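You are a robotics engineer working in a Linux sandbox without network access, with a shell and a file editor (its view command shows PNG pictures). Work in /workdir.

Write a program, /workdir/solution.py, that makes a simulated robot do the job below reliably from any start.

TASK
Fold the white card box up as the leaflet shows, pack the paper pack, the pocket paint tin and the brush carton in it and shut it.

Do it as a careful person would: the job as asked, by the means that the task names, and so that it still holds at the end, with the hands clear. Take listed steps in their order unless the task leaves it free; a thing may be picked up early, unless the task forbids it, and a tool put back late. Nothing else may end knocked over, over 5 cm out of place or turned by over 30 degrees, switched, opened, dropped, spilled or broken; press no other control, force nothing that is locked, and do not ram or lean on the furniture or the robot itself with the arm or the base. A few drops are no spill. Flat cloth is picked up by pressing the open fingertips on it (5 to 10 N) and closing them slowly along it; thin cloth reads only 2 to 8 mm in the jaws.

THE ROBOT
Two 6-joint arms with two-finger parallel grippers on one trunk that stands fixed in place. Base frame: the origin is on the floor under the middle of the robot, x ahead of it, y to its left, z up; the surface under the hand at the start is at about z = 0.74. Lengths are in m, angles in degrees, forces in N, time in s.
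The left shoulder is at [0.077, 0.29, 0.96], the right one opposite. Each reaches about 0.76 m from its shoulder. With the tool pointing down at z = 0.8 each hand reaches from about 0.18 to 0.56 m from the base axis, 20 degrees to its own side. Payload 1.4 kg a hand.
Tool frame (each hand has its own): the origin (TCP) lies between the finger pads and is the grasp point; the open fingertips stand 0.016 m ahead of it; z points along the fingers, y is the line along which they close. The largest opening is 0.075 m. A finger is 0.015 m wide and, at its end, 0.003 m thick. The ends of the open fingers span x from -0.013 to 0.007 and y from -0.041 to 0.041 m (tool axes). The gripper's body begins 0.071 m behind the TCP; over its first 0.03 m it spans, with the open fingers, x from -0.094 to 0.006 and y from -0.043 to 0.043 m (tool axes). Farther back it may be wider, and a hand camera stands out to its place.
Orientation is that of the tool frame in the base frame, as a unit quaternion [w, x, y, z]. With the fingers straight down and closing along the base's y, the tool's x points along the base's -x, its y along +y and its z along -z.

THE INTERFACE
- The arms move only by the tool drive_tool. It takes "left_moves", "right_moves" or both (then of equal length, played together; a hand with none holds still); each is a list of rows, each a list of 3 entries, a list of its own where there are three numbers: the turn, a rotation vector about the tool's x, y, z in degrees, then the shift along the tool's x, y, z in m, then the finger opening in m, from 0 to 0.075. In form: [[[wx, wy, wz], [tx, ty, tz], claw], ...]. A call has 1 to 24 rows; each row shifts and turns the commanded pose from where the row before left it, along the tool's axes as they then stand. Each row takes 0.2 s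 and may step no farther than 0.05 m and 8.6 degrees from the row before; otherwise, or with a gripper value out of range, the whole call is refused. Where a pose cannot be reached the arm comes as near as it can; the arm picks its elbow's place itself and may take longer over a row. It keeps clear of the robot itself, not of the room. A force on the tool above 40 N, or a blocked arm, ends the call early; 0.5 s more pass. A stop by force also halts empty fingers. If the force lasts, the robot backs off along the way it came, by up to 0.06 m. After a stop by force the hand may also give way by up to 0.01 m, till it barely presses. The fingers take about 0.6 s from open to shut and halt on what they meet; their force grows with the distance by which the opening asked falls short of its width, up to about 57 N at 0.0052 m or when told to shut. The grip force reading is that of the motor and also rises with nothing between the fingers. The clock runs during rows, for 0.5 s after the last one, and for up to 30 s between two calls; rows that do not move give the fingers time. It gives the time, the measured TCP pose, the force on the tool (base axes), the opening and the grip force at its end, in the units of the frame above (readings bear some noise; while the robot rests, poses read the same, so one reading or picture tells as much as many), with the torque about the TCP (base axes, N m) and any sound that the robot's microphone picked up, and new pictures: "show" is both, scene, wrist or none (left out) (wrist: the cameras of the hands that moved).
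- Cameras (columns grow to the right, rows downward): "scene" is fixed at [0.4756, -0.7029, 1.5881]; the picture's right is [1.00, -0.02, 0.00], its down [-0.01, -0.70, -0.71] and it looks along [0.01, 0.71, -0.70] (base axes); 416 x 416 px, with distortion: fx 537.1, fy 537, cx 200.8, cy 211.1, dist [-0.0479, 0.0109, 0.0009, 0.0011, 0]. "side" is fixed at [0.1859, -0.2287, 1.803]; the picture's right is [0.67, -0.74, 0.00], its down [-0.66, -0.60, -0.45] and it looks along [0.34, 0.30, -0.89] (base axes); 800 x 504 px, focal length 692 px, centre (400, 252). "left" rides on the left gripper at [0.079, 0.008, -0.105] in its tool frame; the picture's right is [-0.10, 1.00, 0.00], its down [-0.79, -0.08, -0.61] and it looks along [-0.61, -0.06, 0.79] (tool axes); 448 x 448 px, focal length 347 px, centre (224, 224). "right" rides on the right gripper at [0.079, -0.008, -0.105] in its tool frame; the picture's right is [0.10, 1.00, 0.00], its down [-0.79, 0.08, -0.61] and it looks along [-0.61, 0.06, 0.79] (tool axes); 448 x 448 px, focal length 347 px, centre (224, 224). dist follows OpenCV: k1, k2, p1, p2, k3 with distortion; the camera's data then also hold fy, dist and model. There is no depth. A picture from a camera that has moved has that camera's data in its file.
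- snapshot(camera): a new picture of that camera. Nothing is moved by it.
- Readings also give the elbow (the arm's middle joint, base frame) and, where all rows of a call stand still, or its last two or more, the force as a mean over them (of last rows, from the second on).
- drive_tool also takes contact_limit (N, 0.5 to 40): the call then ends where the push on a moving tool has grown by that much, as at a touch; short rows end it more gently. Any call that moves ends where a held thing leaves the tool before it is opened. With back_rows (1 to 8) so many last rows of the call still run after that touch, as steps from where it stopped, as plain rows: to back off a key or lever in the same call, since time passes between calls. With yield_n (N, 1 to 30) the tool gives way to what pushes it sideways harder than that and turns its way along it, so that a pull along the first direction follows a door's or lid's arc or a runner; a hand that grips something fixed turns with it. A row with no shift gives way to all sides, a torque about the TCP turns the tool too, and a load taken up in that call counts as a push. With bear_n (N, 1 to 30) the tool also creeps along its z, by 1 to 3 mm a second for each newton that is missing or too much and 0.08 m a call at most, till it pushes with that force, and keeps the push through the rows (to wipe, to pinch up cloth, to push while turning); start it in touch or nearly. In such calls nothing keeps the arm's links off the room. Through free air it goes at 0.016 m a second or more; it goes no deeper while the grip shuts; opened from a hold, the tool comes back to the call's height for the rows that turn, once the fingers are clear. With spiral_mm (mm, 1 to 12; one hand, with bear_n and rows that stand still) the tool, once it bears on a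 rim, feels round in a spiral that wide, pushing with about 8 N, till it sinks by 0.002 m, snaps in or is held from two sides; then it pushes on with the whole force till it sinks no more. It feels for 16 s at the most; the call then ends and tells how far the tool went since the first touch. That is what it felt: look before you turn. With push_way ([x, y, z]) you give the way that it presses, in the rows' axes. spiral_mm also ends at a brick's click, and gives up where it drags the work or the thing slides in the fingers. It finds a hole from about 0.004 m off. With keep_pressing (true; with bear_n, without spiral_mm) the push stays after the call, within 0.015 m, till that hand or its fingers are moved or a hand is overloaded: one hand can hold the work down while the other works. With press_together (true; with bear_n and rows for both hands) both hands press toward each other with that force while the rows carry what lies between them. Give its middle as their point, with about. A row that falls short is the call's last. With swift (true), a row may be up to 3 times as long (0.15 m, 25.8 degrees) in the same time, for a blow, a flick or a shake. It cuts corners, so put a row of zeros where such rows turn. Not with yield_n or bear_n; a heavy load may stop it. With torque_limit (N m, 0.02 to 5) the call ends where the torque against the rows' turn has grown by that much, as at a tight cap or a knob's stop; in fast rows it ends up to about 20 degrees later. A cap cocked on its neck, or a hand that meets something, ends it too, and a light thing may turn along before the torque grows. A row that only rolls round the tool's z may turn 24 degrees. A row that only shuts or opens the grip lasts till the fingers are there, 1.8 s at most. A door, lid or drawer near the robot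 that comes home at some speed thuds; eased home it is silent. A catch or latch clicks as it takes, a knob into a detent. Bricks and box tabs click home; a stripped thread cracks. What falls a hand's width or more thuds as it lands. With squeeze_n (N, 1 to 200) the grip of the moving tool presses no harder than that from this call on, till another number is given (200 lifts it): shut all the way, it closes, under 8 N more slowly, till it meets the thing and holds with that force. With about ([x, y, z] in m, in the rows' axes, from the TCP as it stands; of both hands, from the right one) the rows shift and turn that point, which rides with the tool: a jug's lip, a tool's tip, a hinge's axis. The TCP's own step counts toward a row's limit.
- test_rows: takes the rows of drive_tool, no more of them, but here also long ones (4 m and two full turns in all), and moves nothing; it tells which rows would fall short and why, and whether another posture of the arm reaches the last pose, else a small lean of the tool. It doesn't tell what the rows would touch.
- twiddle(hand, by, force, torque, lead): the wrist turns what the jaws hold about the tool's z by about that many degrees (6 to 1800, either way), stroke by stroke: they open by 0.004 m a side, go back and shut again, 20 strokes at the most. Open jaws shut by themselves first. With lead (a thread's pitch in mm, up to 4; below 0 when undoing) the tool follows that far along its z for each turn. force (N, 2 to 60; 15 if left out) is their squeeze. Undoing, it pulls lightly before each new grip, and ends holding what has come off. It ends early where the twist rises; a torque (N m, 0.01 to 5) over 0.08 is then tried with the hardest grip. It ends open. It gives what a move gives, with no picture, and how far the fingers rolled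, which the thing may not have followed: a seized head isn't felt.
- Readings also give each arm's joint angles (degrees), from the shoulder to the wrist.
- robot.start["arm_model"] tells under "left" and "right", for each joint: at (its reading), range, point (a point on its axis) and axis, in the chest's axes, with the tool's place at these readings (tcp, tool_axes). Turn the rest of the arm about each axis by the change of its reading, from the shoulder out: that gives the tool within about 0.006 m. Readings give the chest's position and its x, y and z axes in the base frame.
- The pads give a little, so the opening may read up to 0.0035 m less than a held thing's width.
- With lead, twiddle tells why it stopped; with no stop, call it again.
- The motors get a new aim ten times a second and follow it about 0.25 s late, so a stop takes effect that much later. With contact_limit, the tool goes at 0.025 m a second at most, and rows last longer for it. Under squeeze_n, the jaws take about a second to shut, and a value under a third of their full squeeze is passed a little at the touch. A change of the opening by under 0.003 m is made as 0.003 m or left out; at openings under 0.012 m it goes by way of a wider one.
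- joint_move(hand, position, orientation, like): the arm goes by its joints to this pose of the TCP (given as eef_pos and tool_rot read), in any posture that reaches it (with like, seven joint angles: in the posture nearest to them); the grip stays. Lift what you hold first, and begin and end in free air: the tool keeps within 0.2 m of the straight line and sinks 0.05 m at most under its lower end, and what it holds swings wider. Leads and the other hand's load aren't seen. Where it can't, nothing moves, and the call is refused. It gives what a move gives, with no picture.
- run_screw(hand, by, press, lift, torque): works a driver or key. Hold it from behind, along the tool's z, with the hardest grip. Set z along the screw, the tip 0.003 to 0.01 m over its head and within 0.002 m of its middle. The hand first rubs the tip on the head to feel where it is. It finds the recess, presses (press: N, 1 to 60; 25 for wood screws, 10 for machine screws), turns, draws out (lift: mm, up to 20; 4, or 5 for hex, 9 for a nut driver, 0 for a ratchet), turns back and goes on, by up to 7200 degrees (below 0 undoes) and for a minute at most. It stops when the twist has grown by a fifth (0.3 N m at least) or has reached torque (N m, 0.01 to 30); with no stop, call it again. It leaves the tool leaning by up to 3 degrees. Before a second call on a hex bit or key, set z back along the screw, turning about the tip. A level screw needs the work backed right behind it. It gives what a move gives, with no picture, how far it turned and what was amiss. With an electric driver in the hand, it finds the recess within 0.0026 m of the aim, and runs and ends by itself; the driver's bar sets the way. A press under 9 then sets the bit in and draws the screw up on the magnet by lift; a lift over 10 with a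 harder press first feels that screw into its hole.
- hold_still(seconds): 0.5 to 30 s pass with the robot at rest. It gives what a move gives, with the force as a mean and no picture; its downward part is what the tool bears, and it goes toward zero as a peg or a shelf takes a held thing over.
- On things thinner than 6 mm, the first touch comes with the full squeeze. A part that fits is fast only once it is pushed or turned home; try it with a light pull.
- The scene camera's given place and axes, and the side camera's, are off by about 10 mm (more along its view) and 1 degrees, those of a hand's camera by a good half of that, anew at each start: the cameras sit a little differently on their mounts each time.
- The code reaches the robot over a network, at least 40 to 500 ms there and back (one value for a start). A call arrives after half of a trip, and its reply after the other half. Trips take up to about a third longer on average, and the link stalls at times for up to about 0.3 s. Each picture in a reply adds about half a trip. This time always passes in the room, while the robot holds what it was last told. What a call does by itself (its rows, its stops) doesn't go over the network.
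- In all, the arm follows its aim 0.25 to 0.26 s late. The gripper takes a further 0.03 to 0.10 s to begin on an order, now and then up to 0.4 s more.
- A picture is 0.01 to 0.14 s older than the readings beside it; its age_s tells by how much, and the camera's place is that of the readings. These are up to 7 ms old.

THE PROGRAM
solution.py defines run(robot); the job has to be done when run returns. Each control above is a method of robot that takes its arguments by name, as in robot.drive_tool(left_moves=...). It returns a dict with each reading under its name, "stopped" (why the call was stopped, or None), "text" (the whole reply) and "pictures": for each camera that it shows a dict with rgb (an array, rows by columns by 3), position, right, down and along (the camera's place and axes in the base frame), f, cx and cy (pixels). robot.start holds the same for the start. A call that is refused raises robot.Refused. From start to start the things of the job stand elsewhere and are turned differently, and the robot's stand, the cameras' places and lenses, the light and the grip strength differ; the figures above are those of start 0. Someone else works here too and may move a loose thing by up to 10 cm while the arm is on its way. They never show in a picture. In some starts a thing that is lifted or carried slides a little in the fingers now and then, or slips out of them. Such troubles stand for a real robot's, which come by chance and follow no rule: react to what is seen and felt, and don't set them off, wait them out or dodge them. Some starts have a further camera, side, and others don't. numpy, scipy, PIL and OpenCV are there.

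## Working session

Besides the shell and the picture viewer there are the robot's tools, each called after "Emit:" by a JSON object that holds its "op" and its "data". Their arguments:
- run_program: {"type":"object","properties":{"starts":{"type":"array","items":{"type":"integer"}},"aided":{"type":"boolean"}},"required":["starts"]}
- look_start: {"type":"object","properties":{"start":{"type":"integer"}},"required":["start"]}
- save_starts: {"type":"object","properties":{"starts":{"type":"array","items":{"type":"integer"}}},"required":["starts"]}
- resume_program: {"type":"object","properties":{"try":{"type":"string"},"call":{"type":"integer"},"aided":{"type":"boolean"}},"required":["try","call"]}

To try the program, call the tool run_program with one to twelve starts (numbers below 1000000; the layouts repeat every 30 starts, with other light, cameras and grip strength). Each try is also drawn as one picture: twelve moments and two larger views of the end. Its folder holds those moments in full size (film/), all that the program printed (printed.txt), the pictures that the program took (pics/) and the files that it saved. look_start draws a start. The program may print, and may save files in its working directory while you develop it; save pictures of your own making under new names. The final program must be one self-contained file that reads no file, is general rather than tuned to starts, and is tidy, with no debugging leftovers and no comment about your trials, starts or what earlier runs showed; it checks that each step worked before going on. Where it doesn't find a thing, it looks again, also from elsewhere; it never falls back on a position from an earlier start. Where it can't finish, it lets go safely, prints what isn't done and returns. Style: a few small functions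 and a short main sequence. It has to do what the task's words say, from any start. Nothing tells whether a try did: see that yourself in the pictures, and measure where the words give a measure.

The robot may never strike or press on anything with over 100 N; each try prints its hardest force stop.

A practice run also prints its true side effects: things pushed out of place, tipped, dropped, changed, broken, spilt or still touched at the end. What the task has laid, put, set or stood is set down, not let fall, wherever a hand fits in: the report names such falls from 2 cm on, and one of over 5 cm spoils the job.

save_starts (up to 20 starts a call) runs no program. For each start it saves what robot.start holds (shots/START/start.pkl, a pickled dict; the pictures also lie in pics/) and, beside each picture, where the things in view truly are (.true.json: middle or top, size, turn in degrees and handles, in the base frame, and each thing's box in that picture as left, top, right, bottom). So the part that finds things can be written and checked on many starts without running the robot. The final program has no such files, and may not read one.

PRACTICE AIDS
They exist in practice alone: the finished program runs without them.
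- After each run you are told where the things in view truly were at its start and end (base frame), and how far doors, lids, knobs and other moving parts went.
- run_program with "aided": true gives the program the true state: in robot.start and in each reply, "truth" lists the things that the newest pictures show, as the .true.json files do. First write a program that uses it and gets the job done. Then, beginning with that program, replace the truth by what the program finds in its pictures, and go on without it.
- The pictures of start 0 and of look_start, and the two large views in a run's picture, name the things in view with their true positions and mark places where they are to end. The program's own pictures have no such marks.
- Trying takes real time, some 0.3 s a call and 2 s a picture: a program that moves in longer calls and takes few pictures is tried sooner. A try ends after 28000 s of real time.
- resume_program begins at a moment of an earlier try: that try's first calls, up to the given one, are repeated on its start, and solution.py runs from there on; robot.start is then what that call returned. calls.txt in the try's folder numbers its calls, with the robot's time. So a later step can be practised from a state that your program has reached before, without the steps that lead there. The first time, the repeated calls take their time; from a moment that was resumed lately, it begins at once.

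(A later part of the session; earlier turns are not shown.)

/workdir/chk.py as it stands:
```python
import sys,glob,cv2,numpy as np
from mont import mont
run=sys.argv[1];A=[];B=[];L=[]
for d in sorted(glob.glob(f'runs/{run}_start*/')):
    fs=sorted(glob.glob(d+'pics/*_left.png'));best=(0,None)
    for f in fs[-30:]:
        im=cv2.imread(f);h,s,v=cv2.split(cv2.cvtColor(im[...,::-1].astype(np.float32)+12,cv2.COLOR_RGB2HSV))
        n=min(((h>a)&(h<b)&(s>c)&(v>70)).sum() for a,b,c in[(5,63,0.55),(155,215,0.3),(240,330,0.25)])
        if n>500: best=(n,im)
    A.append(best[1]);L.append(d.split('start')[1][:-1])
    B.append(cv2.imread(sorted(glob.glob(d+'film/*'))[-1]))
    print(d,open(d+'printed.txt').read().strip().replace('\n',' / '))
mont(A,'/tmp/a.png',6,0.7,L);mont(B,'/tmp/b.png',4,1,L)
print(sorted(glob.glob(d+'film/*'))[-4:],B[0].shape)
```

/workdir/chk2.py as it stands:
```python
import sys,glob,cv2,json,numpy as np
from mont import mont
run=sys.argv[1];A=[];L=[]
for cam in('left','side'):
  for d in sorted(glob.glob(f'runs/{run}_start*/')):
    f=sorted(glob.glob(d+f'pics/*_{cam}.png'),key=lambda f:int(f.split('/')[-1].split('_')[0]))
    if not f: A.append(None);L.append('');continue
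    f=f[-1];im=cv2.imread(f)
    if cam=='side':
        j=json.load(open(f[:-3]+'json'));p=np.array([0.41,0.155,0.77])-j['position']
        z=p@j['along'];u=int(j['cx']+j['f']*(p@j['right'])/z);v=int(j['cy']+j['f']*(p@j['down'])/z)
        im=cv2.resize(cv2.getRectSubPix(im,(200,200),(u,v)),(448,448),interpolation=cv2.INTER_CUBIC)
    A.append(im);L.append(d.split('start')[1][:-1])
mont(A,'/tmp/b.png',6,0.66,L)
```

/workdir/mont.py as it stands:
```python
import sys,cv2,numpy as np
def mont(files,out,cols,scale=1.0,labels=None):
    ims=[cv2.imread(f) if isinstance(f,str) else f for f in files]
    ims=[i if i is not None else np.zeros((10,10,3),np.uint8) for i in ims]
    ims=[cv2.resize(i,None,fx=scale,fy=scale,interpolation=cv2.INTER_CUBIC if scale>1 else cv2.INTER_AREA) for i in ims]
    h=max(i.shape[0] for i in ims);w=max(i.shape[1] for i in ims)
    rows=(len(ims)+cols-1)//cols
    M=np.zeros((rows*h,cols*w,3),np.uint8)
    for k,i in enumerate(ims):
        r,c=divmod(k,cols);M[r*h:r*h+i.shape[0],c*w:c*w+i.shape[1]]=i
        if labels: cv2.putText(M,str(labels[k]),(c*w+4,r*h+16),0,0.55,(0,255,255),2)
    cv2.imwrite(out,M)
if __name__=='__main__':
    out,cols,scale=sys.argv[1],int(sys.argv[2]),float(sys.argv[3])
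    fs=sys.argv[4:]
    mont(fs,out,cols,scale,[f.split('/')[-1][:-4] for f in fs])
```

```bash
cd /workdir && python3 chk.py 121 >/dev/null; python3 chk2.py 121; python3 - <<'E'
import cv2,numpy as np
a=cv2.imread('/tmp/a.png');b=cv2.imread('/tmp/b.png');b=b[b.shape[0]//2:]
a=cv2.resize(a,(b.shape[1],b.shape[0]));cv2.imwrite('/tmp/a.png',np.vstack([a,b]))
E
cat c_lid.py | sed -n 1,90p; ls runs/121_start255/pics/*_left.png | wc -l
```

```text
from c_item import *

# ---------------------------------------------------------------- the lid


def lid_point(angle, along, inward=0.0):
    """Place (y, z) of a point along the lid and inward of it, when the lid has swung up by an angle."""
    back = min(0.87 * angle, 90)
    return [76.5, 1.4] + 50 * sideways(back) + along * sideways(angle) + inward * sideways(angle + 90)


def lid_pose(box, angle, along, lean, opening, ahead=0, down=0, finger=1):
    """The rear fingertip (or the front one, -1) on the outside of the lid, pushing ahead and down."""
    middle = lid_point(angle, along, -2) + finger * opening / 2 * sideways(180 - lean)
    return (box.at(20, *middle), about(box.axes[:, 0], -lean) @ box.axes @ tool(0, 15, 0), opening / 1000,
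            wrench(box.axes @ [0, -ahead, -down]))


def corner_pose(box, angle, flap, *push):
    """One fingertip on the lid and the other on its flap, which they fold to an angle."""
    span = 28 * sideways(angle) + 24 * sideways(angle + flap) + 2 * sideways(angle + 90) - 1.4 * sideways(angle + flap + 90)
    return lid_pose(box, angle, 115, wrap(180 - azimuth(span)), np.linalg.norm(span), *push)


def notch_pose(box, angle, gap=0, ahead=0, down=3):
    """One fingertip behind the back wall, pushing ahead, and the other pressing down on the lid."""
    rear, front = np.array([78 + gap, 40]), lid_point(angle, 52, -2)
    lever = box.axes @ [0, *(front - rear)] / 2000
    return (box.at(20, *(front + rear) / 2), about(box.axes[:, 0], azimuth(rear - front)) @ box.axes @ tool(0, 15, 0),
            2 * np.linalg.norm(lever),
            wrench(-ahead * box.axes[:, 1], -lever) + wrench(box.axes @ [0, *down * sideways(angle + 90)], lever))


def tuck_pose(box, angle, flap, off=0):
    """The shut fingertips on the outside of the flap, pushing it in."""
    inward = sideways(angle + flap + 90)
    y, z = lid_point(angle, 143) + 27 * sideways(angle + flap) - (2 + off) * inward
    return front_pose(box, 10, y, z, 50, 0, *0.1 * (flap - 55) * (off == 0) * inward)


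def clamp_pose(box, y, z, lean, opening, down=0):
    """The jaws across the left end of the front wall, where the wrist is out of the lid's way."""
    return box.at(-56, y, z), about(box.axes[:, 0], lean) @ box.axes @ tool(0, 25, 0), opening / 1000, wrench(-down * UP)


def clamp(bot):
    """Hold the box by its front wall with the right hand."""
    arm = bot.right
    bot.park(bot.left)
    bot.travel(arm, *clamp_pose(bot.box, -73, 80, 0, 75)[:3], 0.08)
    bot.survey(arm)
    bot.follow({arm: [clamp_pose(bot.box, -75, z, 0, 30) for z in (80, 80, 26)]}, step=0.012)
    for push in (8, 4, 0) if arm.pose[0][2] < TABLE + 0.038 else ():
        if bot.follow({arm: [clamp_pose(bot.box, -73, 26, 0, 0, down) for down in (0, 0, 0, push)]}):
            break
        bot.anchor(arm)
    dev.status(bot, 'clamp', [arm])
    if not 0.005 < arm.width < 0.016:
        raise Failed("the front wall was missed")


def unclamp(bot):
    keys = [(-73, 26, 0, 22)] * 3 + [(-77, 65, 15, 22), (-150, 75, 35, 22), (-200, 100, 45, 0)]
    bot.follow({bot.right: [clamp_pose(bot.box, *key) for key in keys]}, step=0.01)
    bot.anchor(bot.right)


def fold_lid(bot):
    """Fold the wings square, and the flap only so far that its spring will hold the lid shut."""
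    arm = bot.left
    clamp(bot)
    for name in ("left wing", "right wing"):
        fold_panel(bot, arm, name, 87, 155)
    for _ in range(3):
        if find_crease(bot, arm, "flap").angle > 52:
            unclamp(bot)
            return bot.survey(arm)
        bend(bot, arm, *take_panel(bot, arm, "flap"), 108)
        let_go(bot, arm)
    raise Failed("the flap does not stay folded")


def lift_lid(bot):
    """Draw the lid up by a wing, so that it stays clear of the table."""
    arm = bot.left

    def pose(angle, opening, higher=0):
        R = about(bot.box.axes[:, 0], angle - 10) @ bot.box.axes @ tool(-90)
        return bot.box.at(82.1, *lid_point(angle, 105, 20 + higher)), R, opening

87
```

View /tmp/a.png

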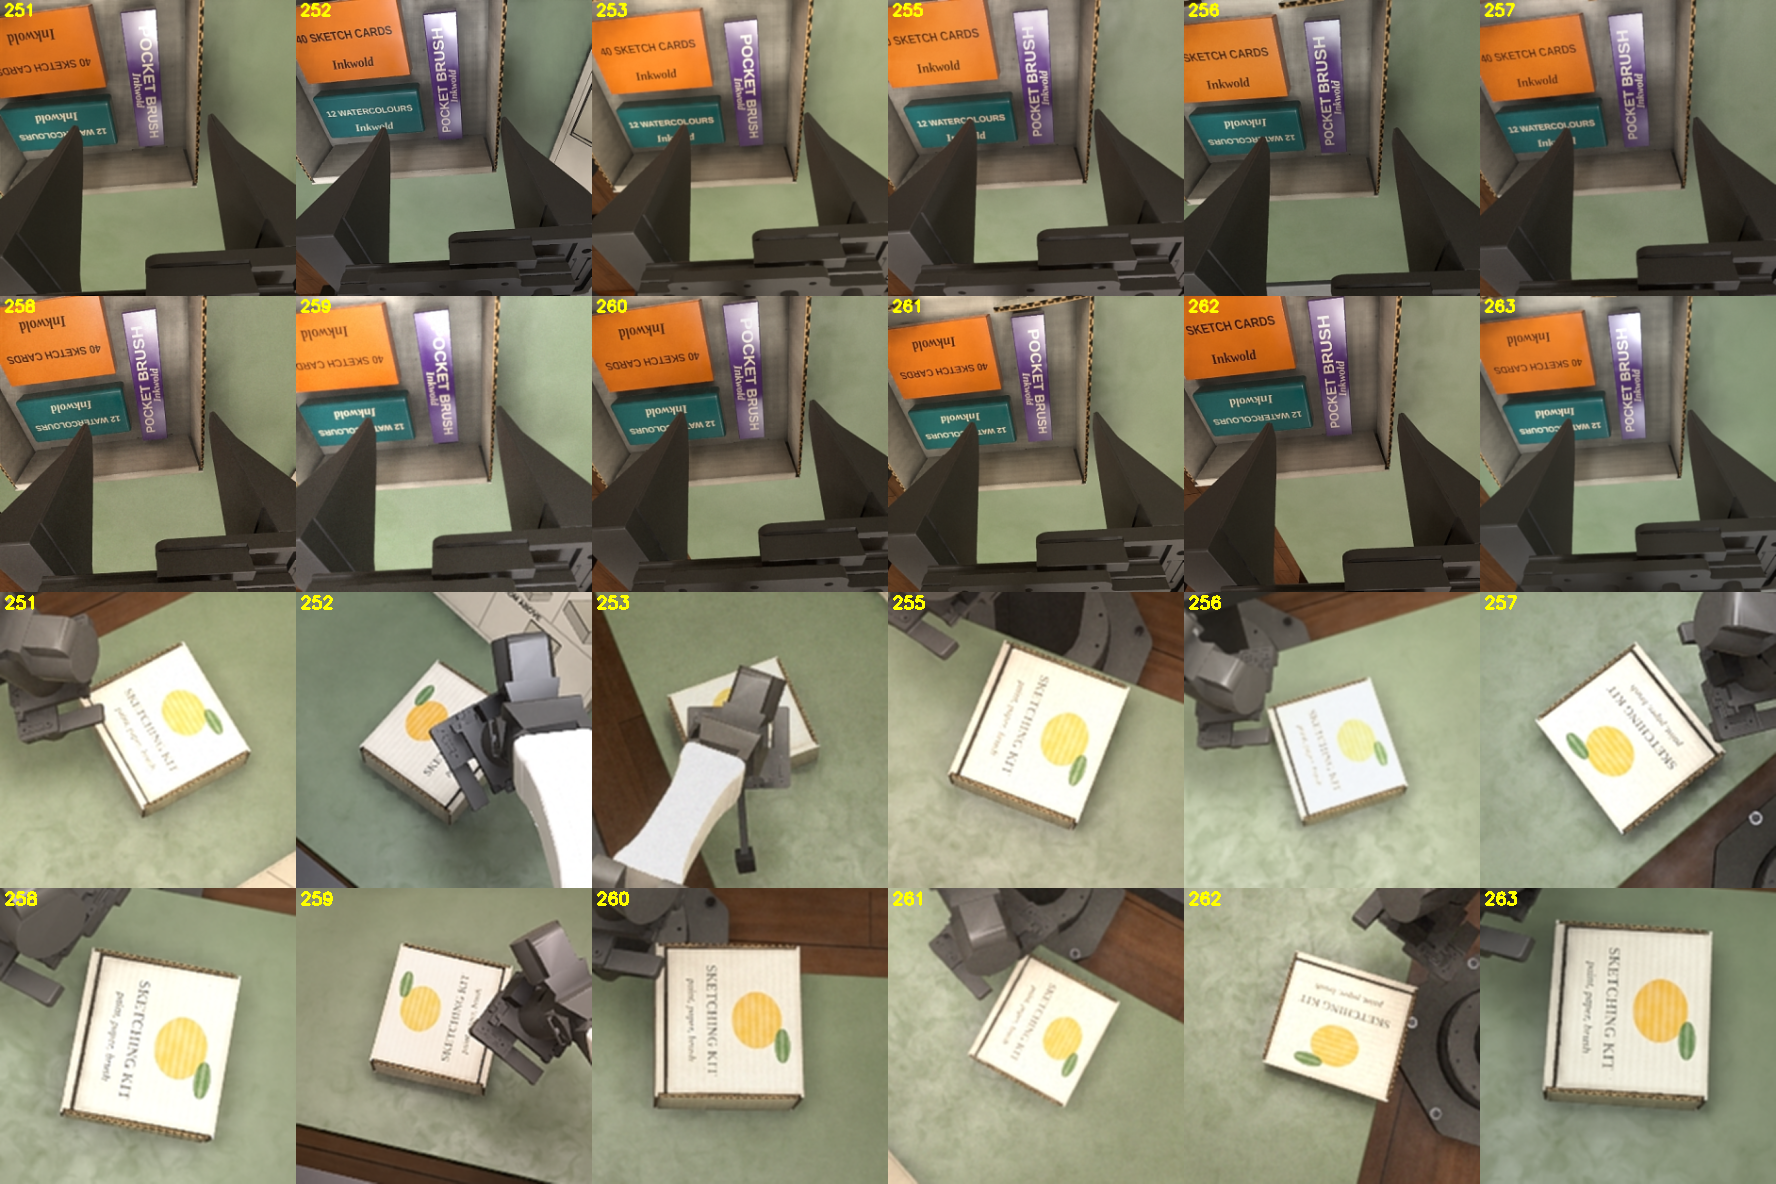

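```bash
cd /workdir && cat c_roll.py; sed -n '90,$p' c_lid.py; cat c_main.py
```

```text
from c_fold import *

# ---------------------------------------------------------------- the rolled front wall


def front_pose(box, x, y, z, lean, opening, *push):
    """The jaws across the front wall, with the outer fingertip at (y, z) and a push (y, z)."""
    R = about(box.axes[:, 0], lean) @ box.axes @ tool(0, 26, 0)
    return box.at(x, *([y, z] + opening / 2 * sideways(lean))), R, opening / 1000, wrench(box.axes @ [0, *push])


def raising(box):
    """The outer finger gets under the front wall and swings it up."""
    start, keys = max(box["front"], 0), []
    for angle in np.linspace(start, 83, 10):
        along, normal = sideways(180 - angle), sideways(90 - angle)
        y, z = [-70.5, -5.6] + np.interp(angle, [15, 42, 83], [56, 49, 44]) * along - 1.4 * normal
        bending = min((angle - start) / 3.8, np.interp(angle, [35, 60, 70, 83], [4, 5.5, 5.5, 4.3]))
        force = bending * normal - 2 * along * (angle < 50)
        keys.append([np.interp(angle, [35, 83], [-8, -35]), min(y, -81), z, 46, 75, *force])
    x, y, z = keys[0][:3]
    return [front_pose(box, *key) for key in [[x, y - 26, z + 12, 46, 75, 0, 0], [x, y - 22, z - 2, 46, 75, 0, 0]] + keys]


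def rolling(box):
    """The outer fingertip keeps the front wall upright, and the inner one takes the inner wall over and down."""
    keys = [[-82, 40, 46, 60, 3, 0], [-82, 41, 40, 43, 2, -3], [-83, 38, 30, 42, 0, -6], [-86, 33, 20, 41, -2, -9],
            [-85, 28, 12, 35, -2, -9], [-83, 23, 6, 27, -1, -7], [-81, 19, 3, 17, 1, -4]]
    return [front_pose(box, -35, *key) for key in keys]


def lift_front(bot):
    """Draw the front wall up by the inner wall, so that it stays clear of the table."""
    arm = bot.right

    def pose(front, opening, above=0, lift=0):
        y, z = [-76.5, 1.4] + 55 * sideways(180 - front) + [0, 27 + above]
        return front_pose(bot.box, -8, y - opening / 2, z, 0, opening, 0, lift)

    bot.travel(arm, *front_pose(bot.box, -8, -178, 85, 0, 75, 0, 0)[:3], 0.085)
    bot.survey(arm)
    bot.follow({arm: [front_pose(bot.box, -8, -178, z, 0, 75, 0, 0) for z in (85, 28)]}, step=0.015)
    bot.follow({arm: [pose(0, 30)] * 2 + [pose(0, 0)] * 3})
    dev.status(bot, 'pinched', [arm])
    if arm.width < 0.001:
        raise Failed("the inner wall was missed")
    bot.follow({arm: [pose(15, 0, 0, 3), pose(30, 0, 0, 5), pose(45, 0, 0, 6)] + [()] * 5}, step=0.008)
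    dev.status(bot, 'lifted', [arm])
    bot.follow({arm: [pose(32, 0), pose(22, 0)] + [pose(22, 40)] * 3}, step=0.008)
    bot.world.expect("front", 21, 4)
    dev.status(bot, 'lowered', [arm])


def roll_front(bot):
    """Swing the front wall up over the ears and take the inner wall down inside, ending with the jaws on both."""
    left, right = bot.arms
    axes, bot.clicks = bot.box.axes, 0
    bot.pin(left, bot.box.at(20, 25, 2.8), axes @ tool(0, 25, -70), axes @ [0, -2, -22], axes @ [0.004, -0.012, 0])
    if bot.box["front"] < 17:
        lift_front(bot)
    else:
        bot.travel(right, *raising(bot.box)[0][:3], 0.125)
    path = raising(bot.box)
    bot.guide(right, path[:2], (2, 4))
    dev.status(bot, 'behind', [right])
    bot.world.expect("front", 40, 15)
    bot.follow({right: path[2:]}, step=0.007, swing=2)
    dev.status(bot, 'raised', [right, left])
    path = rolling(bot.box)
    if bot.guide(right, path[:1], (5, 6), 0.005, 5) > 0.009:
        raise Failed("the front wall does not come up")
    bot.guide(right, path[1:], (3, 10))
    bot.follow({right: [front_pose(bot.box, -35, -74, 18, 2, 0, 0, -3)] * 3}, step=0.01)
    dev.status(bot, 'clamped', [right, left])
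    if not 0.005 < right.width < 0.02 or right.pose[0][2] > TABLE + 0.045:
        raise Failed("the inner wall did not roll in")
    bot.world.expect("top", 40, 8)
    bot.world.expect("inner", 75, 12)


def seat_front(bot):
    """Press the rolled wall down with the fingers' slanted edge, while the other hand keeps its tabs over their slots."""
    (left, right), box = bot.arms, bot.box
    R = box.axes @ tool(90, 42, -95)
    bot.follow({left: [(None, None, None, FREE), (box.at(20, 25, 20),), (box.at(35, 35, 95),), (box.at(56, 0, 105), R)]}, step=0.02)
    for beyond in (12, 17, 7):
        y = box.local(right.pose[0])[1] - beyond
        bot.move(left, box.at(56, y, 85), step=0.02)
        bot.move(right, None, None, 0.013, FREE)
        bot.follow({left: [(box.at(56, y, 70),), (box.at(56, y, 53), R, None, wrench(-8 * UP))]}, step=0.006)
        bot.move(left, push=wrench(-28 * UP), swing=2)
        dev.status(bot, 'pressed', bot.arms)
        for opening in (0.0, 0.013, 0.0, 0.018):
            if bot.clicks < 2:
                bot.follow({right: [(None, None, opening)] * 4})
                dev.status(bot, 'wiggle gf%.0f' % right.grip, [left, right]); dev.roll_state(bot)
        bot.retreat(left, [(None, None, None, FREE), (box.at(56, y, 85),)])
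        if bot.clicks >= 2:
            break
    else:
        raise Failed("the front wall's tabs did not click home")
    for name in ("left side", "right side", "left front ear", "right front ear", "front", "top", "inner"):
        bot.world.expect(name, {"top": 84, "inner": 95}.get(name, 89.5), 1)
    bot.stand_clear()

    bot.travel(arm, *pose(0, 0.05, 60), 0.08)
    bot.survey(arm)
    bot.follow({arm: [pose(0, 0.04, 60), pose(0, 0.04)] + [pose(0, 0.0)] * 4}, step=0.015)
    dev.status(bot, 'pinched', [arm])
    if arm.width < 0.001:
        raise Failed("the wing was missed")
    bot.follow({arm: [pose(angle, 0.0) for angle in np.linspace(0, 55, 12)] + [()] * 5}, step=0.015)
    dev.status(bot, 'lifted', [arm])
    bot.follow({arm: [pose(angle, 0.0) for angle in np.linspace(55, 17, 8)] + [pose(17, 0.04)] * 3 + [pose(17, 0.04, 50)]},
               step=0.015)
    bot.world.expect("back", 15, 4)


def raise_lid(bot):
    """Swing the lid up from behind, until the left hand holds the box down by it and the right one can leave."""
    left = bot.left
    clamp(bot)
    bot.place[1] = 140                       # the left hand needs room behind the lid
    if bot.box["back"] + bot.box["lid"] < 9:
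        carry(bot, bot.right, bot.place)
        lift_lid(bot)
    box = bot.box
    bot.travel(left, *lid_pose(box, 8, 200, 18, 75)[:3], 0.125)
    for name in ("back", "lid"):
        bot.world.expect(name, 40, 25)
    keys = [(7, 190, 32, 75), (7, 160, 42, 75), (10, 128, 45, 75), (28, 124, 45, 75), (45, 120, 45, 75), (68, 119, 45, 75, 1),
            (90, 120, 52, 75, 1.5), (103, 120, 57, 75, 1.5), (103, 118, 57, 48, 1.5)]
    bot.follow({left: [lid_pose(box, *key) for key in keys]}, step=0.012)
    bot.follow({left: [corner_pose(box, 102, 56, 1.5, 0), corner_pose(box, 102, 76, 0, 3.5)]}, step=0.008)
    dev.status(bot, 'corner', [left]); dev.lid_state(bot)
    unclamp(bot)


def lid_angle(box, picture):
    """How far the lid has swung, from where the bright flap ends against the dark inside."""
    angles = np.arange(137, 164, 0.5)
    edges = [[box.at(x, *lid_point(angle, 143) + 41.4 * sideways(angle + 60)) for x in range(-30, 30, 5)] for angle in angles]
    light = lookup(picture.white[..., None], picture.project(np.array(edges))).mean((1, 2))
    drops = light[:-2] - light[2:]
    dev.say('lid', angles[1 + drops.argmax()], drops.max())
    if drops.max() < 0.3:
        raise Failed("the flap is not to be seen")
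    return angles[1 + drops.argmax()]


def tip_lid(bot):
    """Bring the lid over, and move the left hand's fingers to either side of its hinge."""
    box = bot.box
    keys = [(135, 115, 22, 50, 0, 2), (145, 110, 42, 75, 0, 2), (145, 55, 42, 75, 0, 2.5), (142, 125, 32, 75, 0, 2.5, -1),
            (142, 58, 32, 75, 0, 2.5, -1)]
    bot.follow({bot.left: [corner_pose(box, 115, 76, 0, 3), corner_pose(box, 125, 76, 0, 2.5)]
                + [lid_pose(box, *key) for key in keys]}, step=0.008)


def tuck(bot):
    """Lower the lid with the left hand, which also backs the box, while the right one steers the flap in."""
    (left, right), box = bot.arms, bot.box
    bot.follow({left: [notch_pose(box, 150, 16), notch_pose(box, 150)]}, step=0.008)
    bot.follow({right: [front_pose(box, 10, -120, 120, 50, 0, 0, 0)]}, step=0.015)
    dev.status(bot, 'notch', bot.arms); dev.lid_state(bot); dev.save(bot)
    angle = lid_angle(box, bot.picture("right"))
    if dev.spoil('tuck'): return
    bot.follow({right: [tuck_pose(box, angle, 60, off) for off in (25, 10)]}, step=0.015)
    for angle, flap in ((angle + 1, 68), (max(angle, 155), 85), (158, 98), (160, 103)):
        backing = notch_pose(box, angle, 0, 0.04 * (flap - 55))[3]
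        bot.follow({right: [tuck_pose(box, angle, flap)], left: [(None, None, None, backing)]}, step=0.006, swing=3)
        dev.status(bot, 'push', bot.arms)
    bot.follow({left: [notch_pose(box, angle, 0, 2, down) for angle, down in ((160, 5), (163, 6), (166, 7), (170, 9), (175, 11))],
                right: [tuck_pose(box, 162, 103)]}, step=0.006, swing=2)
    dev.status(bot, 'down', bot.arms); dev.lid_state(bot)
    bot.follow({right: [front_pose(box, 10, y, z, 50, 0, 0, 0) for y, z in ((-72, 70), (-120, 100))]}, step=0.008, swing=3)
    bot.follow({left: [notch_pose(box, 180, 2, 0, 14)] * 3}, step=0.006, swing=3)
    dev.status(bot, 'pressed', bot.arms)
    bot.follow({left: [notch_pose(box, 180, 8, 0, 0), notch_pose(box, 165, 16, 0, 0)]}, step=0.008)


def lid_swing(bot):
    """How far the lid stays swung over, as seen from in front of the box."""
    bot.travel(bot.right, bot.box.at(-45, -125, 150), bot.box.axes @ tool(70, 25, 70), OPEN, 0.15)
    world, pictures = bot.world, [bot.picture(name) for name in ("right", *bot.fixed)]
    _, view, seen = pictures[0].from_above(bot.box.at(-55, -55), bot.box.at(45, 0), TABLE + 0.052, 0.002)
    showing = np.max([item.evidence(view, seen)[..., 0] for item in bot.items], axis=0).mean()
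    dev.say('showing', showing)
    choices = [{"back": back, "lid": lid, "flap": 88 if back + lid > 164 else 60} for back in range(30, 91, 4)
               for lid in range(12, 93 if back == 90 else 65, 4) if showing > 0.3 or back + lid > 135]
    for _ in range(2):
        scores = world.match(pictures, choices); dev.say('scores', np.round(scores[:-5].max()), np.round(scores[-5:]))
        for name, angle in choices[np.argmax(world.match(pictures, choices))].items():
            world.expect(name, angle)
        world.relocate(pictures, ())
    dev.check(bot, pictures, ("back", "lid"), [1]); dev.lid_state(bot)
    return bot.box["back"] + bot.box["lid"]


def shut(bot):
    raise_lid(bot)
    tip_lid(bot)
    tuck(bot)
    bot.follow({bot.left: [(bot.box.at(20, 110, 100),), (bot.box.at(20, 160, 120),)]}, step=0.01)
    bot.park(bot.left)
    if lid_swing(bot) < 165:
        raise Failed("the lid does not stay shut")
    bot.park(bot.right)
from c_lid import *

# ---------------------------------------------------------------- the job


def begin(bot):
    """Find the blank and the gap to the next table, and choose where to work."""
    pictures = bot.overview()
    if not bot.world.find_blank(pictures) and not any(bot.world.find_blank([view]) for view in bot.lookouts(("left", "right"))):
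        raise Failed("the blank is not to be seen")
    bot.calibrate(bot.left, bot.box.at(0, 30))
    for picture in pictures:
        picture.calibrate(bot.world.state[World.PARTS[picture.name]])
    near, right = table_corner(pictures)
    bot.place = np.array([np.clip(1000 * near + 82, 408, 422), 197, -1])
    bot.gap = np.linspace([0.2, right - 0.01, TABLE], [0.8, right - 0.01, TABLE], 40)
    dev.say('edge', near, right, bot.place)


def clear_table(bot):
    set_box(bot, [bot.place[0], np.clip(1000 * bot.box.centre[1] + 30, bot.place[1], 290), 0], (20, 40, 6))
    bot.park(bot.left)
    bot.calibrate(bot.right, bot.box.at(0, -130))
    make_room(bot)


def fold_front(bot):
    roll_front(bot)
    seat_front(bot)


def attempt(bot, step, *arguments):
    """Do a step, starting it afresh if it fails; False if it cannot be done."""
    for again in range(3):
        if again and dev.ONCE: break
        try:
            if again and bot.place is not None:
                bot.survey(None)
            if step not in (begin, clear_table) and bot.box["back"] < 30:
                set_box(bot, bot.place)
            step(bot, *arguments)
            return True
        except (Failed, bot.link.Refused) as trouble:
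            print("Trouble:", trouble)
            bot.stand_clear()
    return False


def run(robot):
    robot = dev.Link(robot)
    bot = Job(robot)
    steps = [("find the blank", begin), ("make room for folding", clear_table),
             *[(f"fold the {name}", fold_panel, bot.left, name, 78, 145) for name in ("right side", "left side")],
             *[(f"fold the {name} ear", fold_ear, f"{name} ear", angle)
               for name, angle in (("left back", 92), ("right back", 92), ("right front", 86), ("left front", 86))],
             ("crease the inner wall", fold_inner), ("roll in the front wall", fold_front), ("fold the wings and flap", fold_lid),
             *[(f"pack the {item.name}", pack, item) for item in bot.items], ("shut the box", shut)]
    steps = dev.resume(bot, steps)
    for done, (_, *step) in enumerate(steps):
        dev.stage(bot, _)
        if not attempt(bot, *step):
            print("Not done:", ", ".join(name for name, *_ in steps[done:]))
            return
    print("The box is folded, packed and shut.")
```

```bash
cd /workdir && cat c_fold.py
```

```text
from c_job import *

# ---------------------------------------------------------------- folding

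# Panels that are raised from the table: width, places along the crease (mm) and tilts at which the hand clears the rest.
TILTS = (0, 12, -12, 24, -24, 36)
FLAT = {"left side": (49.7, (30, 50, 0, -30), TILTS), "right side": (49.7, (30, 50, 0, -30), TILTS),
        "left wing": (40.7, (15,), TILTS), "right wing": (40.7, (15,), TILTS),
        "flap": (41.4, (-25,), (0, 12, 24)), "inner": (50.1, (-18,), (13, 24))}


class Crease:
    """A panel whose crease lies on the table, seen in a cut across the crease."""

    def __init__(self, box, name, along=0.0, blade=1, tilt=0.0):
        k = NAMES.index(name)
        self.name, self.hold = name, (along, blade, tilt)
        self.creases = ("top", "inner") if name == "inner" else (name,)
        self.axis = box.hinges[k]
        self.out = cross(UP, self.axis)
        way = box.axes[:, 1] if abs(self.axis @ box.axes[:, 1]) > 0.5 else box.axes[:, 0]
        self.origin = np.mean([box.pivots[NAMES.index(n)] for n in self.creases], axis=0) + along / 1000 * way
        self.width, self.angle = FLAT[name][0], sum(box[n] for n in self.creases)
        self.upright = tool(azimuth(blade * self.axis), tilt, azimuth(blade * self.axis))

    def point(self, out, up):
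        """A point out from the crease and up from the table, in mm."""
        return np.r_[self.origin[:2], TABLE] + (out * self.out + up * UP) / 1000

    def arc(self, angle, radius, behind=0.0):
        """A point on the panel folded to an angle, or behind it."""
        return self.origin + about(self.axis, angle) @ (radius * self.out - behind * UP) / 1000

    def expect(self, bot, angle, spread):
        bot.world.expect(self.name, angle - sum(bot.box[name] for name in self.creases[:-1]), spread)

    def hand(self, lean):
        """Jaws across the crease, turned about it the way that the panel folds."""
        return about(self.axis, lean) @ self.upright

    def straddle(self, inner, outer, depth=0.0):
        """Tip, turn and opening that put the inner fingertip on one point, and the outer pad on another."""
        span = outer - inner
        lean = np.degrees(np.arctan2(span[2], span @ self.out) - np.arcsin(depth / np.linalg.norm(span)))
        opening = np.sqrt(span @ span - depth ** 2)
        return inner + about(self.axis, lean) @ self.out * opening / 2, self.hand(lean), opening


def reach_crease(bot, arm, name):
    """A place along the crease and a turn of the hand at which it can do all its work there."""
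    for most, tilt, along, blade in itertools.product((35, 28, 21), FLAT[name][2], FLAT[name][1], (1, -1)):
        poses = [(5, 20, most), (-15, 25, most), (28, 0, -3), (15, 80, 0), (-45, 80, 0), (10, 15, 18), (-35, 5, 10)]
        crease = Crease(bot.box, name, along, blade, tilt)
        if all(arm.posture(crease.point(out, up), crease.hand(lean)) is not None for out, up, lean in poses):
            return crease
    raise Failed(f"the {name} is out of reach")


def sprung(peak):
    """The angle that a crease keeps after it was bent to a peak."""
    return max(0.68 * (peak - 18), 0.0)


def bear_down(bot, arm, tip, R, push, aside=0.0):
    """Lower the open jaws onto the card and press."""
    low = tip + 0.012 * UP
    bot.follow({arm: [(np.r_[(tip + aside)[:2], arm.goal[0][2]], R, OPEN), (low + aside,)]}, step=0.02)
    bot.follow({arm: [(low - 0.004 * UP,), (tip - 0.001 * UP,), (tip - 0.002 * UP, R, OPEN, push)]}, step=0.006, swing=4)


def lift_off(bot, arm, crease):
    tip = arm.goal[0]
    bot.retreat(arm, [(None, None, OPEN, arm.push / 2), (None, None, OPEN, FREE), (tip + 0.01 * UP,), (tip + 0.015 * UP,),
                      (crease.point(12, 75), crease.hand(0))])


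def prise(bot, arm, crease):
    """Lift a panel by its edge, with the inner fingertip holding the card down."""
    start = crease.angle if crease.angle > 4 else 0
    edge = crease.arc(start, crease.width, 1.4)
    depth = edge[2] - TABLE
    inner = edge + (CARD - depth) * UP - (OPEN - 0.007) * crease.out
    tip, R, _ = crease.straddle(inner, edge + 0.007 * crease.out, depth)
    bear_down(bot, arm, tip, R, wrench(-19 * UP, 0.5 * (inner - tip)))
    tip, R, span = crease.straddle(inner, edge, depth)
    bot.follow({arm: [(tip - 0.002 * UP, R, span - 0.015)] * 3}, squeeze_n=12)
    dev.note = '%.0f/%.0f gf%.0f z%.0f' % (1000 * arm.width, 1000 * span, arm.grip, 1000 * (arm.pose[0][2] - TABLE))
    crease.expect(bot, crease.angle + 3, 6)
    if arm.width > span - 0.011:
        inner = edge + (CARD - depth) * UP - arm.width * crease.out
        steps = []
        for share in np.linspace(1, 6, 6) / 6:
            angle = start + 46 * share
            edge = crease.arc(angle, crease.width, 1.4)
            tip, R, span = crease.straddle(inner, edge, depth)
            raising = about(crease.axis, angle) @ UP * 4 * min((angle - start) / 15, 1)
            steps.append((tip - 0.002 * UP, R, span - 0.015,
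                          wrench(-27 * UP - 4.5 * share * crease.out, inner - tip) + wrench(raising, edge - tip)))
        bot.play({arm: arm.track(steps, 0.05, 16)})
        if arm.grip > 2:
            R = arm.pose[1]
            height = 0.004 + arm.width * abs(R[2, 1]) + depth * abs(R[2, 2])
            crease.expect(bot, max(sprung(np.degrees(np.arcsin(min(1000 * height / crease.width, 1)))), start), 3)
    dev.prised(bot, arm, crease)
    lift_off(bot, arm, crease)


def pinch(bot, arm, crease):
    """Close the jaws on a raised panel while they lift it; gives how far from the crease they hold it, or None."""
    R = crease.hand(0)
    floor = 0.028 if "side" in crease.name and bot.box["front"] > 80 else 0.004      # stay above what is packed
    depth = min(crease.arc(crease.angle, crease.width, 1.4)[2] - TABLE - floor, 0.03)

    def pose(angle, gap=None):
        slant = np.radians(angle)
        gap = depth / np.tan(slant) + CARD / np.sin(slant) if gap is None else gap
        return crease.arc(angle, crease.width, 1.4) - depth * UP - crease.out * gap / 2, R, max(gap - 0.003, 0)

    tip = pose(crease.angle, OPEN - 0.026)[0]
    bot.follow({arm: [(np.r_[tip[:2], arm.goal[0][2]], R, OPEN), (tip,)]}, step=0.015)
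    angles = np.degrees(np.arctan2(1, np.linspace(1 / np.tan(np.radians(crease.angle)), 0, 9)))
    bot.follow({arm: [pose(angle) for angle in angles]}, step=0.012)
    bot.follow({arm: [(None, None, 0.0)] * 4})
    dev.status(bot, 'pinched %.0f gf%.0f' % (1000 * depth, arm.grip), [arm])
    return crease.width - 1000 * depth if arm.width > 0.001 else None


def farthest(arm, crease, radius):
    """How far the hand can turn a pinched panel."""
    most = 115
    while most < 130 and arm.posture(crease.arc(most + 5, radius), crease.hand(most - 80)) is not None:
        most += 5
    return most


def bend(bot, arm, crease, radius, most):
    """Turn a pinched panel past upright and back."""
    path = [(crease.arc(angle, radius), crease.hand(angle - 90), 0.0) for angle in np.linspace(90, most, 8)]
    bot.follow({arm: [(*pose, np.r_[-2 * UP, 0.3 * crease.axis]) for pose in path[1:]]}, swing=8)
    bot.link.hold_still(seconds=1.5)
    dev.status(bot, 'bent %d' % most, [arm])
    bot.follow({arm: [(*pose, FREE) for pose in path[-2::-1]]}, swing=8)
    crease.expect(bot, sprung(most), 8)


def crush(bot, arm, crease, most):
    """Push a standing panel over with the outer finger, while the inner fingertip holds the card down."""
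    radius = 0.6 * crease.width
    depth = (crease.width - radius) / 1000
    inner = crease.point(-crease.width - 3, 2.8)
    steps = []
    for angle in np.linspace(crease.angle, most, 12):
        contact, beyond = (crease.width, depth) if angle < 122 else (radius, 0.0)
        tip, R, span = crease.straddle(inner, crease.arc(angle, contact, 1.4), beyond)
        outer = 2 * tip - inner
        load = np.interp(angle, [crease.angle, 100, 150], [0, 5, 11]) * (about(crease.axis, angle) @ UP)
        steps.append((tip, R, span - 0.001, wrench(-25 * UP - load, inner - tip) + wrench(load, outer - tip)))
    tip, R, _ = crease.straddle(inner, inner + OPEN * about(crease.axis, 6) @ crease.out)
    bear_down(bot, arm, tip, R, wrench(-19 * UP, inner - tip), 0.016 * crease.out)
    bot.play({arm: arm.track(steps, 0.05, 12)})
    bot.link.hold_still(seconds=1.5)
    dev.status(bot, 'crushed %.0f gf%.0f' % (dev.leaned(bot, arm, crease), arm.grip), [arm])
    bot.play({arm: arm.track([(*step[:3], step[3] * share) for step, share in zip(steps[::-2], (1, 1, 0.8, 0.6, 0.4))], 0.05, 12)})
    crease.expect(bot, sprung(most - 5), 8)
    lift_off(bot, arm, crease)


def let_go(bot, arm):
    tip = arm.goal[0]
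    bot.follow({arm: [(tip, None, 0.03, FREE)] * 2 + [(tip, None, OPEN), (np.r_[tip[:2], TABLE + 0.085],)]})


def find_crease(bot, arm, name):
    """Hover over a panel and measure it."""
    crease = reach_crease(bot, arm, name)
    bot.travel(arm, crease.point(12 if crease.angle < 60 else -45, 80), crease.hand(0), OPEN, 0.08)
    bot.survey(arm, (name,))
    return Crease(bot.box, name, *crease.hold)


def take_panel(bot, arm, name):
    """Raise a panel until the jaws hold it upright; gives its crease and the radius held."""
    for _ in range(8):
        crease = find_crease(bot, arm, name)
        if crease.angle < 23:
            prise(bot, arm, crease)
        elif radius := pinch(bot, arm, crease):
            crease.expect(bot, max(sprung(90), crease.angle), 8)
            return crease, radius
        else:
            crease.expect(bot, crease.angle, 12)
            let_go(bot, arm)
    raise Failed(f"the {name} does not come up")


def fold_panel(bot, arm, name, wanted, peak):
    """Fold a panel so far past upright that it keeps the wanted angle when it springs back."""
    crushed = 0
    for _ in range(12):
        crease = find_crease(bot, arm, name)
        if crease.angle > wanted - 2 * crushed:
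            return
        if crease.angle < 23:
            prise(bot, arm, crease)
        elif crease.angle > 62:
            crush(bot, arm, crease, peak + 3 * crushed)
            crushed += 1
        else:
            if radius := pinch(bot, arm, crease):
                bend(bot, arm, crease, radius, min(peak, farthest(arm, crease, radius)))
            else:
                crease.expect(bot, crease.angle, 12)
            let_go(bot, arm)
    raise Failed(f"the {name} does not stay up")


def carry(bot, arm, place):
    """Slide the box that the hand holds toward another place, as far as the hand can turn."""
    world, (tip, R), centre = bot.world, arm.goal, bot.box.centre
    start = world.state[world.PLACE].copy()
    change = np.r_[place[:2] - start[:2], wrap(place[2] - start[2])]
    path, done = [(tip, R)], np.zeros(3)
    for step in np.linspace(0, change, 3 + int(abs(change[2]) / 8))[1:]:
        pose = centre + np.r_[step[:2], 0] / 1000 + yaw(step[2]) @ (tip - centre), yaw(step[2]) @ R
        if arm.posture(*pose) is None:
            break
        path, done = path + [pose], step
    bot.follow({arm: path}, step=0.012, swing=4)
    dev.status(bot, 'carried', [arm])
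    world.reset(world.PLACE, start + done, [6, 6, 2])


def set_box(bot, place, within=(13, 14, 3.5)):
    """Bring the box to a place (x, y in mm, yaw) by one of its sides, unless it is there."""
    for _ in range(6):
        miss = bot.world.state[World.PLACE] - place
        if np.all(np.abs([*miss[:2], wrap(miss[2])]) < within):
            return
        side, outward = ("left side", -1) if bot.box.at(-136, 30)[0] > 0.245 else ("right side", 1)
        bot.park(bot.right)
        take_panel(bot, bot.left, side)
        if abs(wrap(miss[2])) > 70:                      # crosswise, the blank needs more room in front of the robot
            carry(bot, bot.left, [455, bot.box.centre[1] * 1000, bot.box.yaw])
            carry(bot, bot.left, [455, bot.box.centre[1] * 1000, 50 * np.sign(wrap(miss[2]))])
        if abs(wrap(bot.box.yaw - place[2])) <= 70:      # the side shoves the box when it springs back
            carry(bot, bot.left, np.add(place, [0.45 * outward * (85 - bot.box[side]), 0, 0]))
        let_go(bot, bot.left)
        bot.survey(bot.left, (side,))
    raise Failed("the box does not stay in place")


def ear_line(box, name, angle):
    """The foot of an ear's crease, and the way that the ear points when it is turned by an angle."""
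    across, along = 1 if "right" in name else -1, 1 if "back" in name else -1
    return box.at(86.5 * across, 73.2 * along), yaw(across * along * angle) @ box.axes[:, 1] * along


def turn_ear(bot, arm, name, most):
    """Pinch an ear and turn it into the box."""
    def pose(angle, height=0.027):
        foot, way = ear_line(bot.box, name, angle)
        return foot + 0.042 * way + height * UP, tool(azimuth(way if "left" in name else -way))

    bot.move(arm, *pose(bot.box[name]), step=0.02)
    bot.move(arm, opening=0.0)
    dev.status(bot, 'ear', [arm])
    if arm.width > 0.001:
        bot.follow({arm: [pose(angle) for angle in np.linspace(bot.box[name], most, 20)] + [()] * 12}, swing=8)
        dev.status(bot, 'turned', bot.arms)
        bot.follow({arm: [pose(angle) for angle in np.linspace(most, sprung(most), 9)]}, swing=8)
        bot.world.expect(name, sprung(most) - 4, 6)
    bot.follow({arm: [(None, None, 0.04)] * 3 + [(arm.goal[0] + 0.05 * UP,)]})


def squeeze_ear(bot, arm, name, most):
    """Squeeze an ear toward its side wall, with the jaws round the outside of their corner."""
    def pose(angle, height=0.022, slack=0.0):
        half = np.radians(90 - angle / 2)
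        foot, way = ear_line(bot.box, name, 90 + angle / 2)
        tip = foot + (0.036 * np.cos(half) - 0.005 - slack / 2) * way + 0.6 * slack * bot.box.axes[:, 0] + height * UP
        return tip, tool(azimuth(-way)), 0.072 * np.sin(half) + CARD + slack, wrench(2 * np.sin(half) * way * (slack == 0))

    start, rest = bot.box[name], sprung(most) - 4
    bot.follow({arm: [pose(start, 0.075, 0.018), pose(start, 0.022, 0.018)]}, step=0.02, swing=8)
    bot.follow({arm: [pose(angle) for angle in np.linspace(start, most, 12)] + [()] * 15}, swing=8)
    dev.status(bot, 'squeezed', bot.arms)
    bot.follow({arm: [pose(angle, 0.022, 0.004) for angle in np.linspace(most, rest, 7)]
                + [pose(rest, 0.022, 0.018), pose(rest, 0.075, 0.018)]}, swing=8)
    bot.world.expect(name, rest, 6)


def fold_ear(bot, name, wanted):
    """Fold an ear in while the right hand holds the card down; on the far side the fingers do not fit behind it."""
    left, right = bot.arms
    far = "right" in name
    for again in range(3):
        foot, way = ear_line(bot.box, name, bot.box[name])
        bot.travel(left, foot + 0.042 * way + 0.075 * UP, tool(azimuth(-way if far else way)), 0.06, 0.075)
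        axes, most = bot.box.axes, wanted + 69 + 4 * again
        x, y = (-30 if far else 40, -105) if "back" in name else (-42 if far else 58, -164)
        bot.pin(right, bot.box.at(x, y, 2.8), axes @ tool(0, 45, 62), -21 * UP, 0.055 * axes[:, 1])
        bot.survey(left)
        if bot.box[name] < 60 or not far:
            turn_ear(bot, left, name, 130 if far else most)
        if bot.box[name] > 60 and far:
            squeeze_ear(bot, left, name, most)
        bot.unpin(right, 0.065 * axes[:, 1])
        bot.park(right)
        bot.survey(left, (name,))
        if bot.box[name] > wanted - 4 - 2 * again:
            return
    raise Failed(f"the {name} does not stay folded")


def fold_inner(bot):
    """Crease the inner wall, and set the box in place by it."""
    arm = bot.left
    for _ in range(3):
        crease, radius = take_panel(bot, arm, "inner")
        carry(bot, arm, bot.place)
        crease = Crease(bot.box, "inner", *crease.hold)
        bend(bot, arm, crease, radius, farthest(arm, crease, radius))
        let_go(bot, arm)
        if find_crease(bot, arm, "inner").angle > 58:
            return
    raise Failed("the inner wall does not stay creased")
```

```bash
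cd /workdir && for s in 217 222 223 225 226 227 228 229; do echo "## $s"; sed -n '/== roll in/,$p' runs/119_start$s/log.txt | grep -E "top[= ][0-9]|click" | sed 's/|.*//; s/ l(.*g[0-9]* / /' | cut -c1-90 | tr '\n' ';'; echo; done; P=runs/121_start255/pics; python3 mont.py /tmp/m.png 8 0.5 $(ls $P/*_left.png | sed -n '36,75p')
```

```text
## 217
341 pinched r(-9,-133,29)F(-0,-0,1)g2 top=9 inner=80 ;342 lifted r(-8,-115,71)F(-0,-1,7)g2 front=47 top=5 inner=37 ;355 miss -1 3 r(-37,-65,51)F(0,1,-4)g43 top=9 inner=79 ;364 miss -0 10 r(-34,-68,21)F(-1,-6,-2)g35 R=85 L=85 RF=90 top=23 inner=118 LF=90 ;368 miss 3 2 r(-35,-73,22)F(-2,-5,2)g28 top=28 inner=125 ;372 miss -1 -4 r(-34,-72,23)F(-0,-2,1)g17 top=40 ;373 clamped r(-35,-75,21)F(0,0,-5)g8 top=55 ;379 pressed R=88 L=88 top=70 inner=107 ;      front 89.9 top 72.3 inner 107.9;  ! 381 heard: click, click;381 wiggle gf0 top=84 inner=96 ;      front 90.4 top 84.0 inner 95.7;548 picked gf11 r(77,-266,3)F(0,-1,6)g55 lid=0 flap=58 top=81 ;655 notch back=90 lid=58 flap=58 top=78 ;
## 222
302 pinched r(-9,-132,25)F(-0,-0,0)g2 inner=84 top=5 LF=88 ;303 lifted r(-7,-114,68)F(-2,-2,9)g2 inner=40 top=1 front=48 ;315 miss -2 2 r(-38,-64,52)F(2,4,-7)g43 inner=79 top=4 ;321 miss 3 4 r(-39,-70,36)F(4,-1,-12)g41 inner=109 top=11 R=82 ;323 miss -0 -1 r(-37,-67,33)F(4,-1,-11)g35 L=84 inner=113 top=16 front=91 LF=91 RF=91 ;327 miss -2 3 r(-33,-68,22)F(2,-2,-6)g28 L=86 inner=124 top=27 R=86 ;330 miss -3 -1 r(-32,-70,20)F(0,-2,-2)g17 top=42 ;331 clamped r(-33,-73,19)F(-0,-0,-4)g8 top=56 ;337 pressed inner=108 top=69 ;      front 90.0 top 71.8 inner 108.4;  ! 339 heard: click, click;339 wiggle gf0 L=89 inner=95 top=85 R=89 ;      front 90.5 top 84.8 inner 95.3;494 picked gf10 r(-96,-346,5)F(0,-0,6)g55 top=82 flap=60 ;599 notch back=90 top=79 lid=65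 flap=60 ;
## 223
316 pinched r(-10,-133,27)F(-0,-0,1)g2 LF=87 top=7 inner=81 ;317 lifted r(-8,-115,68)F(-1,-1,8)g2 front=48 top=3 inner=38 ;333 miss 1 -2 r(-37,-68,42)F(3,1,-16)g41 R=81 top=10 inner=97 ;336 miss -4 -3 r(-33,-64,34)F(3,-0,-16)g35 L=83 top=17 inner=108 ;340 miss -1 19 r(-35,-68,6)F(-1,-3,-4)g27 L=87 R=87 top=36 inner=122 ;344 miss -1 10 r(-36,-71,10)F(-2,-3,4)g17 top=49 ;345 clamped r(-37,-74,9)F(-1,-1,-0)g9 top=57 ;351 pressed top=70 inner=108 RF=90 ;      front 90.3 top 72.0 inner 108.2;  ! 353 heard: click, click;353 wiggle gf0 top=85 inner=94 ;      front 90.2 top 85.0 inner 94.2;610 corner LB=90 top=82 flap=87 ;
## 225
309 pinched r(-7,-133,29)F(-0,0,0)g2 inner=82 top=6 ;310 lifted r(-6,-117,68)F(-1,-1,8)g2 front=43 inner=44 top=2 ;326 miss 2 4 r(-37,-68,51)F(2,6,-8)g43 front=82 inner=85 top=6 ;334 miss -1 6 r(-34,-67,26)F(1,-2,-9)g35 L=84 LF=90 inner=116 top=18 R=84 RF=90 ;338 miss 1 7 r(-34,-70,17)F(-1,-3,-3)g25 inner=124 top=31 ;341 miss -2 2 r(-36,-70,17)F(-1,-3,2)g17 L=87 top=43 R=87 ;342 clamped r(-35,-74,16)F(-0,-1,-2)g8 top=56 ;  ! 348 heard: click, click;348 pressed inner=97 top=84 ;501 picked gf12 r(90,-288,5)F(-1,-0,6)g55 lid=0 top=81 flap=59 ;599 notch back=90 lid=64 top=77 flap=59 ;
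## 226
352 pinched r(-11,-133,26)F(-1,-1,2)g2 top=7 inner=81 RB=88 ;353 lifted r(-9,-114,68)F(-0,-1,7)g2 top=3 inner=39 front=47 ;368 miss -1 -6 r(-35,-66,46)F(3,2,-18)g41 top=9 inner=89 R=80 ;371 miss -3 -5 r(-32,-65,36)F(3,1,-20)g35 L=82 top=14 inner=104 RF=91 ;376 miss -3 3 r(-29,-66,21)F(2,1,-16)g27 L=86 top=32 inner=119 R=86 ;380 miss -3 13 r(-34,-69,7)F(-3,-2,-2)g17 top=48 inner=122 ;381 clamped r(-33,-72,7)F(-2,-2,0)g9 top=57 ;387 pressed top=70 inner=106 ;388 wiggle gf31 L=88 top=73 R=88 ;      front 90.0 top 73.0 inner 107.3;  ! 389 heard: click, click;389 wiggle gf0 top=90 inner=91 ;      front 89.5 top 89.8 inner 90.7;551 picked gf12 r(112,-485,9)F(1,-0,3)g55 top=86 flap=58 ;
## 227
309 pinched r(-7,-132,27)F(-0,0,0)g2 top=6 inner=82 ;310 lifted r(-6,-113,68)F(-1,-1,8)g2 front=48 top=2 inner=39 ;326 miss 0 -4 r(-35,-67,44)F(3,-0,-17)g41 L=80 top=7 R=80 RF=95 inner=94 ;329 miss -2 2 r(-33,-66,30)F(1,-2,-13)g35 L=83 top=19 R=83 RF=91 inner=110 ;333 miss 2 10 r(-34,-71,14)F(-2,-4,-4)g27 L=87 top=37 R=87 inner=122 ;337 miss -2 5 r(-35,-71,14)F(-3,-3,3)g17 top=46 ;338 clamped r(-35,-73,14)F(-0,-1,-3)g9 top=56 ;  ! 344 heard: click, click;344 pressed top=84 inner=96 ;610 notch LB=90 back=90 lid=58 top=80 flap=59 ;
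## 228
308 pinched r(-10,-133,30)F(1,0,-1)g2 inner=80 top=9 ;309 lifted r(-9,-116,70)F(-0,-1,7)g2 inner=38 top=6 front=46 ;324 miss 1 -1 r(-36,-68,41)F(3,1,-16)g41 inner=96 top=10 R=81 ;327 miss -3 -2 r(-34,-65,33)F(3,-0,-16)g35 L=83 inner=105 top=19 ;331 miss -1 3 r(-32,-68,21)F(0,-1,-10)g25 L=86 inner=119 top=34 R=86 ;335 miss -3 11 r(-34,-70,8)F(-2,-2,1)g17 top=48 ;336 clamped r(-35,-73,7)F(-2,-2,1)g9 inner=122 top=57 ;342 pressed inner=108 top=70 ;      front 90.1 top 71.8 inner 108.4;  ! 344 heard: click, click;344 wiggle gf0 L=89 inner=92 top=88 R=89 ;      front 89.6 top 88.1 inner 92.4;600 corner inner=95 top=85 flap=84 ;
## 229
301 pinched r(-6,-133,29)F(0,0,-1)g2 top=7 inner=83 ;302 lifted r(-5,-115,70)F(-1,-0,7)g2 front=46 top=4 inner=39 ;315 miss -0 -2 r(-35,-67,42)F(3,1,-17)g41 L=80 top=9 inner=96 R=81 ;319 miss -2 -0 r(-33,-66,32)F(0,-2,-11)g35 L=83 top=18 inner=109 ;322 miss -3 1 r(-33,-67,24)F(0,-1,-10)g27 top=32 inner=116 R=86 ;326 miss -3 5 r(-34,-69,15)F(-1,-0,-5)g17 L=87 top=47 inner=122 ;327 clamped r(-33,-73,15)F(-1,-0,-3)g9 top=56 ;333 pressed top=70 inner=109 R=88 ;      front 89.9 top 72.1 inner 108.1;  ! 335 heard: click, click;335 wiggle gf0 top=91 inner=90 ;      front 89.5 top 90.6 inner 89.9;503 on item r(255,-299,12)F(1,1,-8)g0 top=87 flap=58 ;624 notch top=84 back=90 lid=64 flap=58 ;
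```

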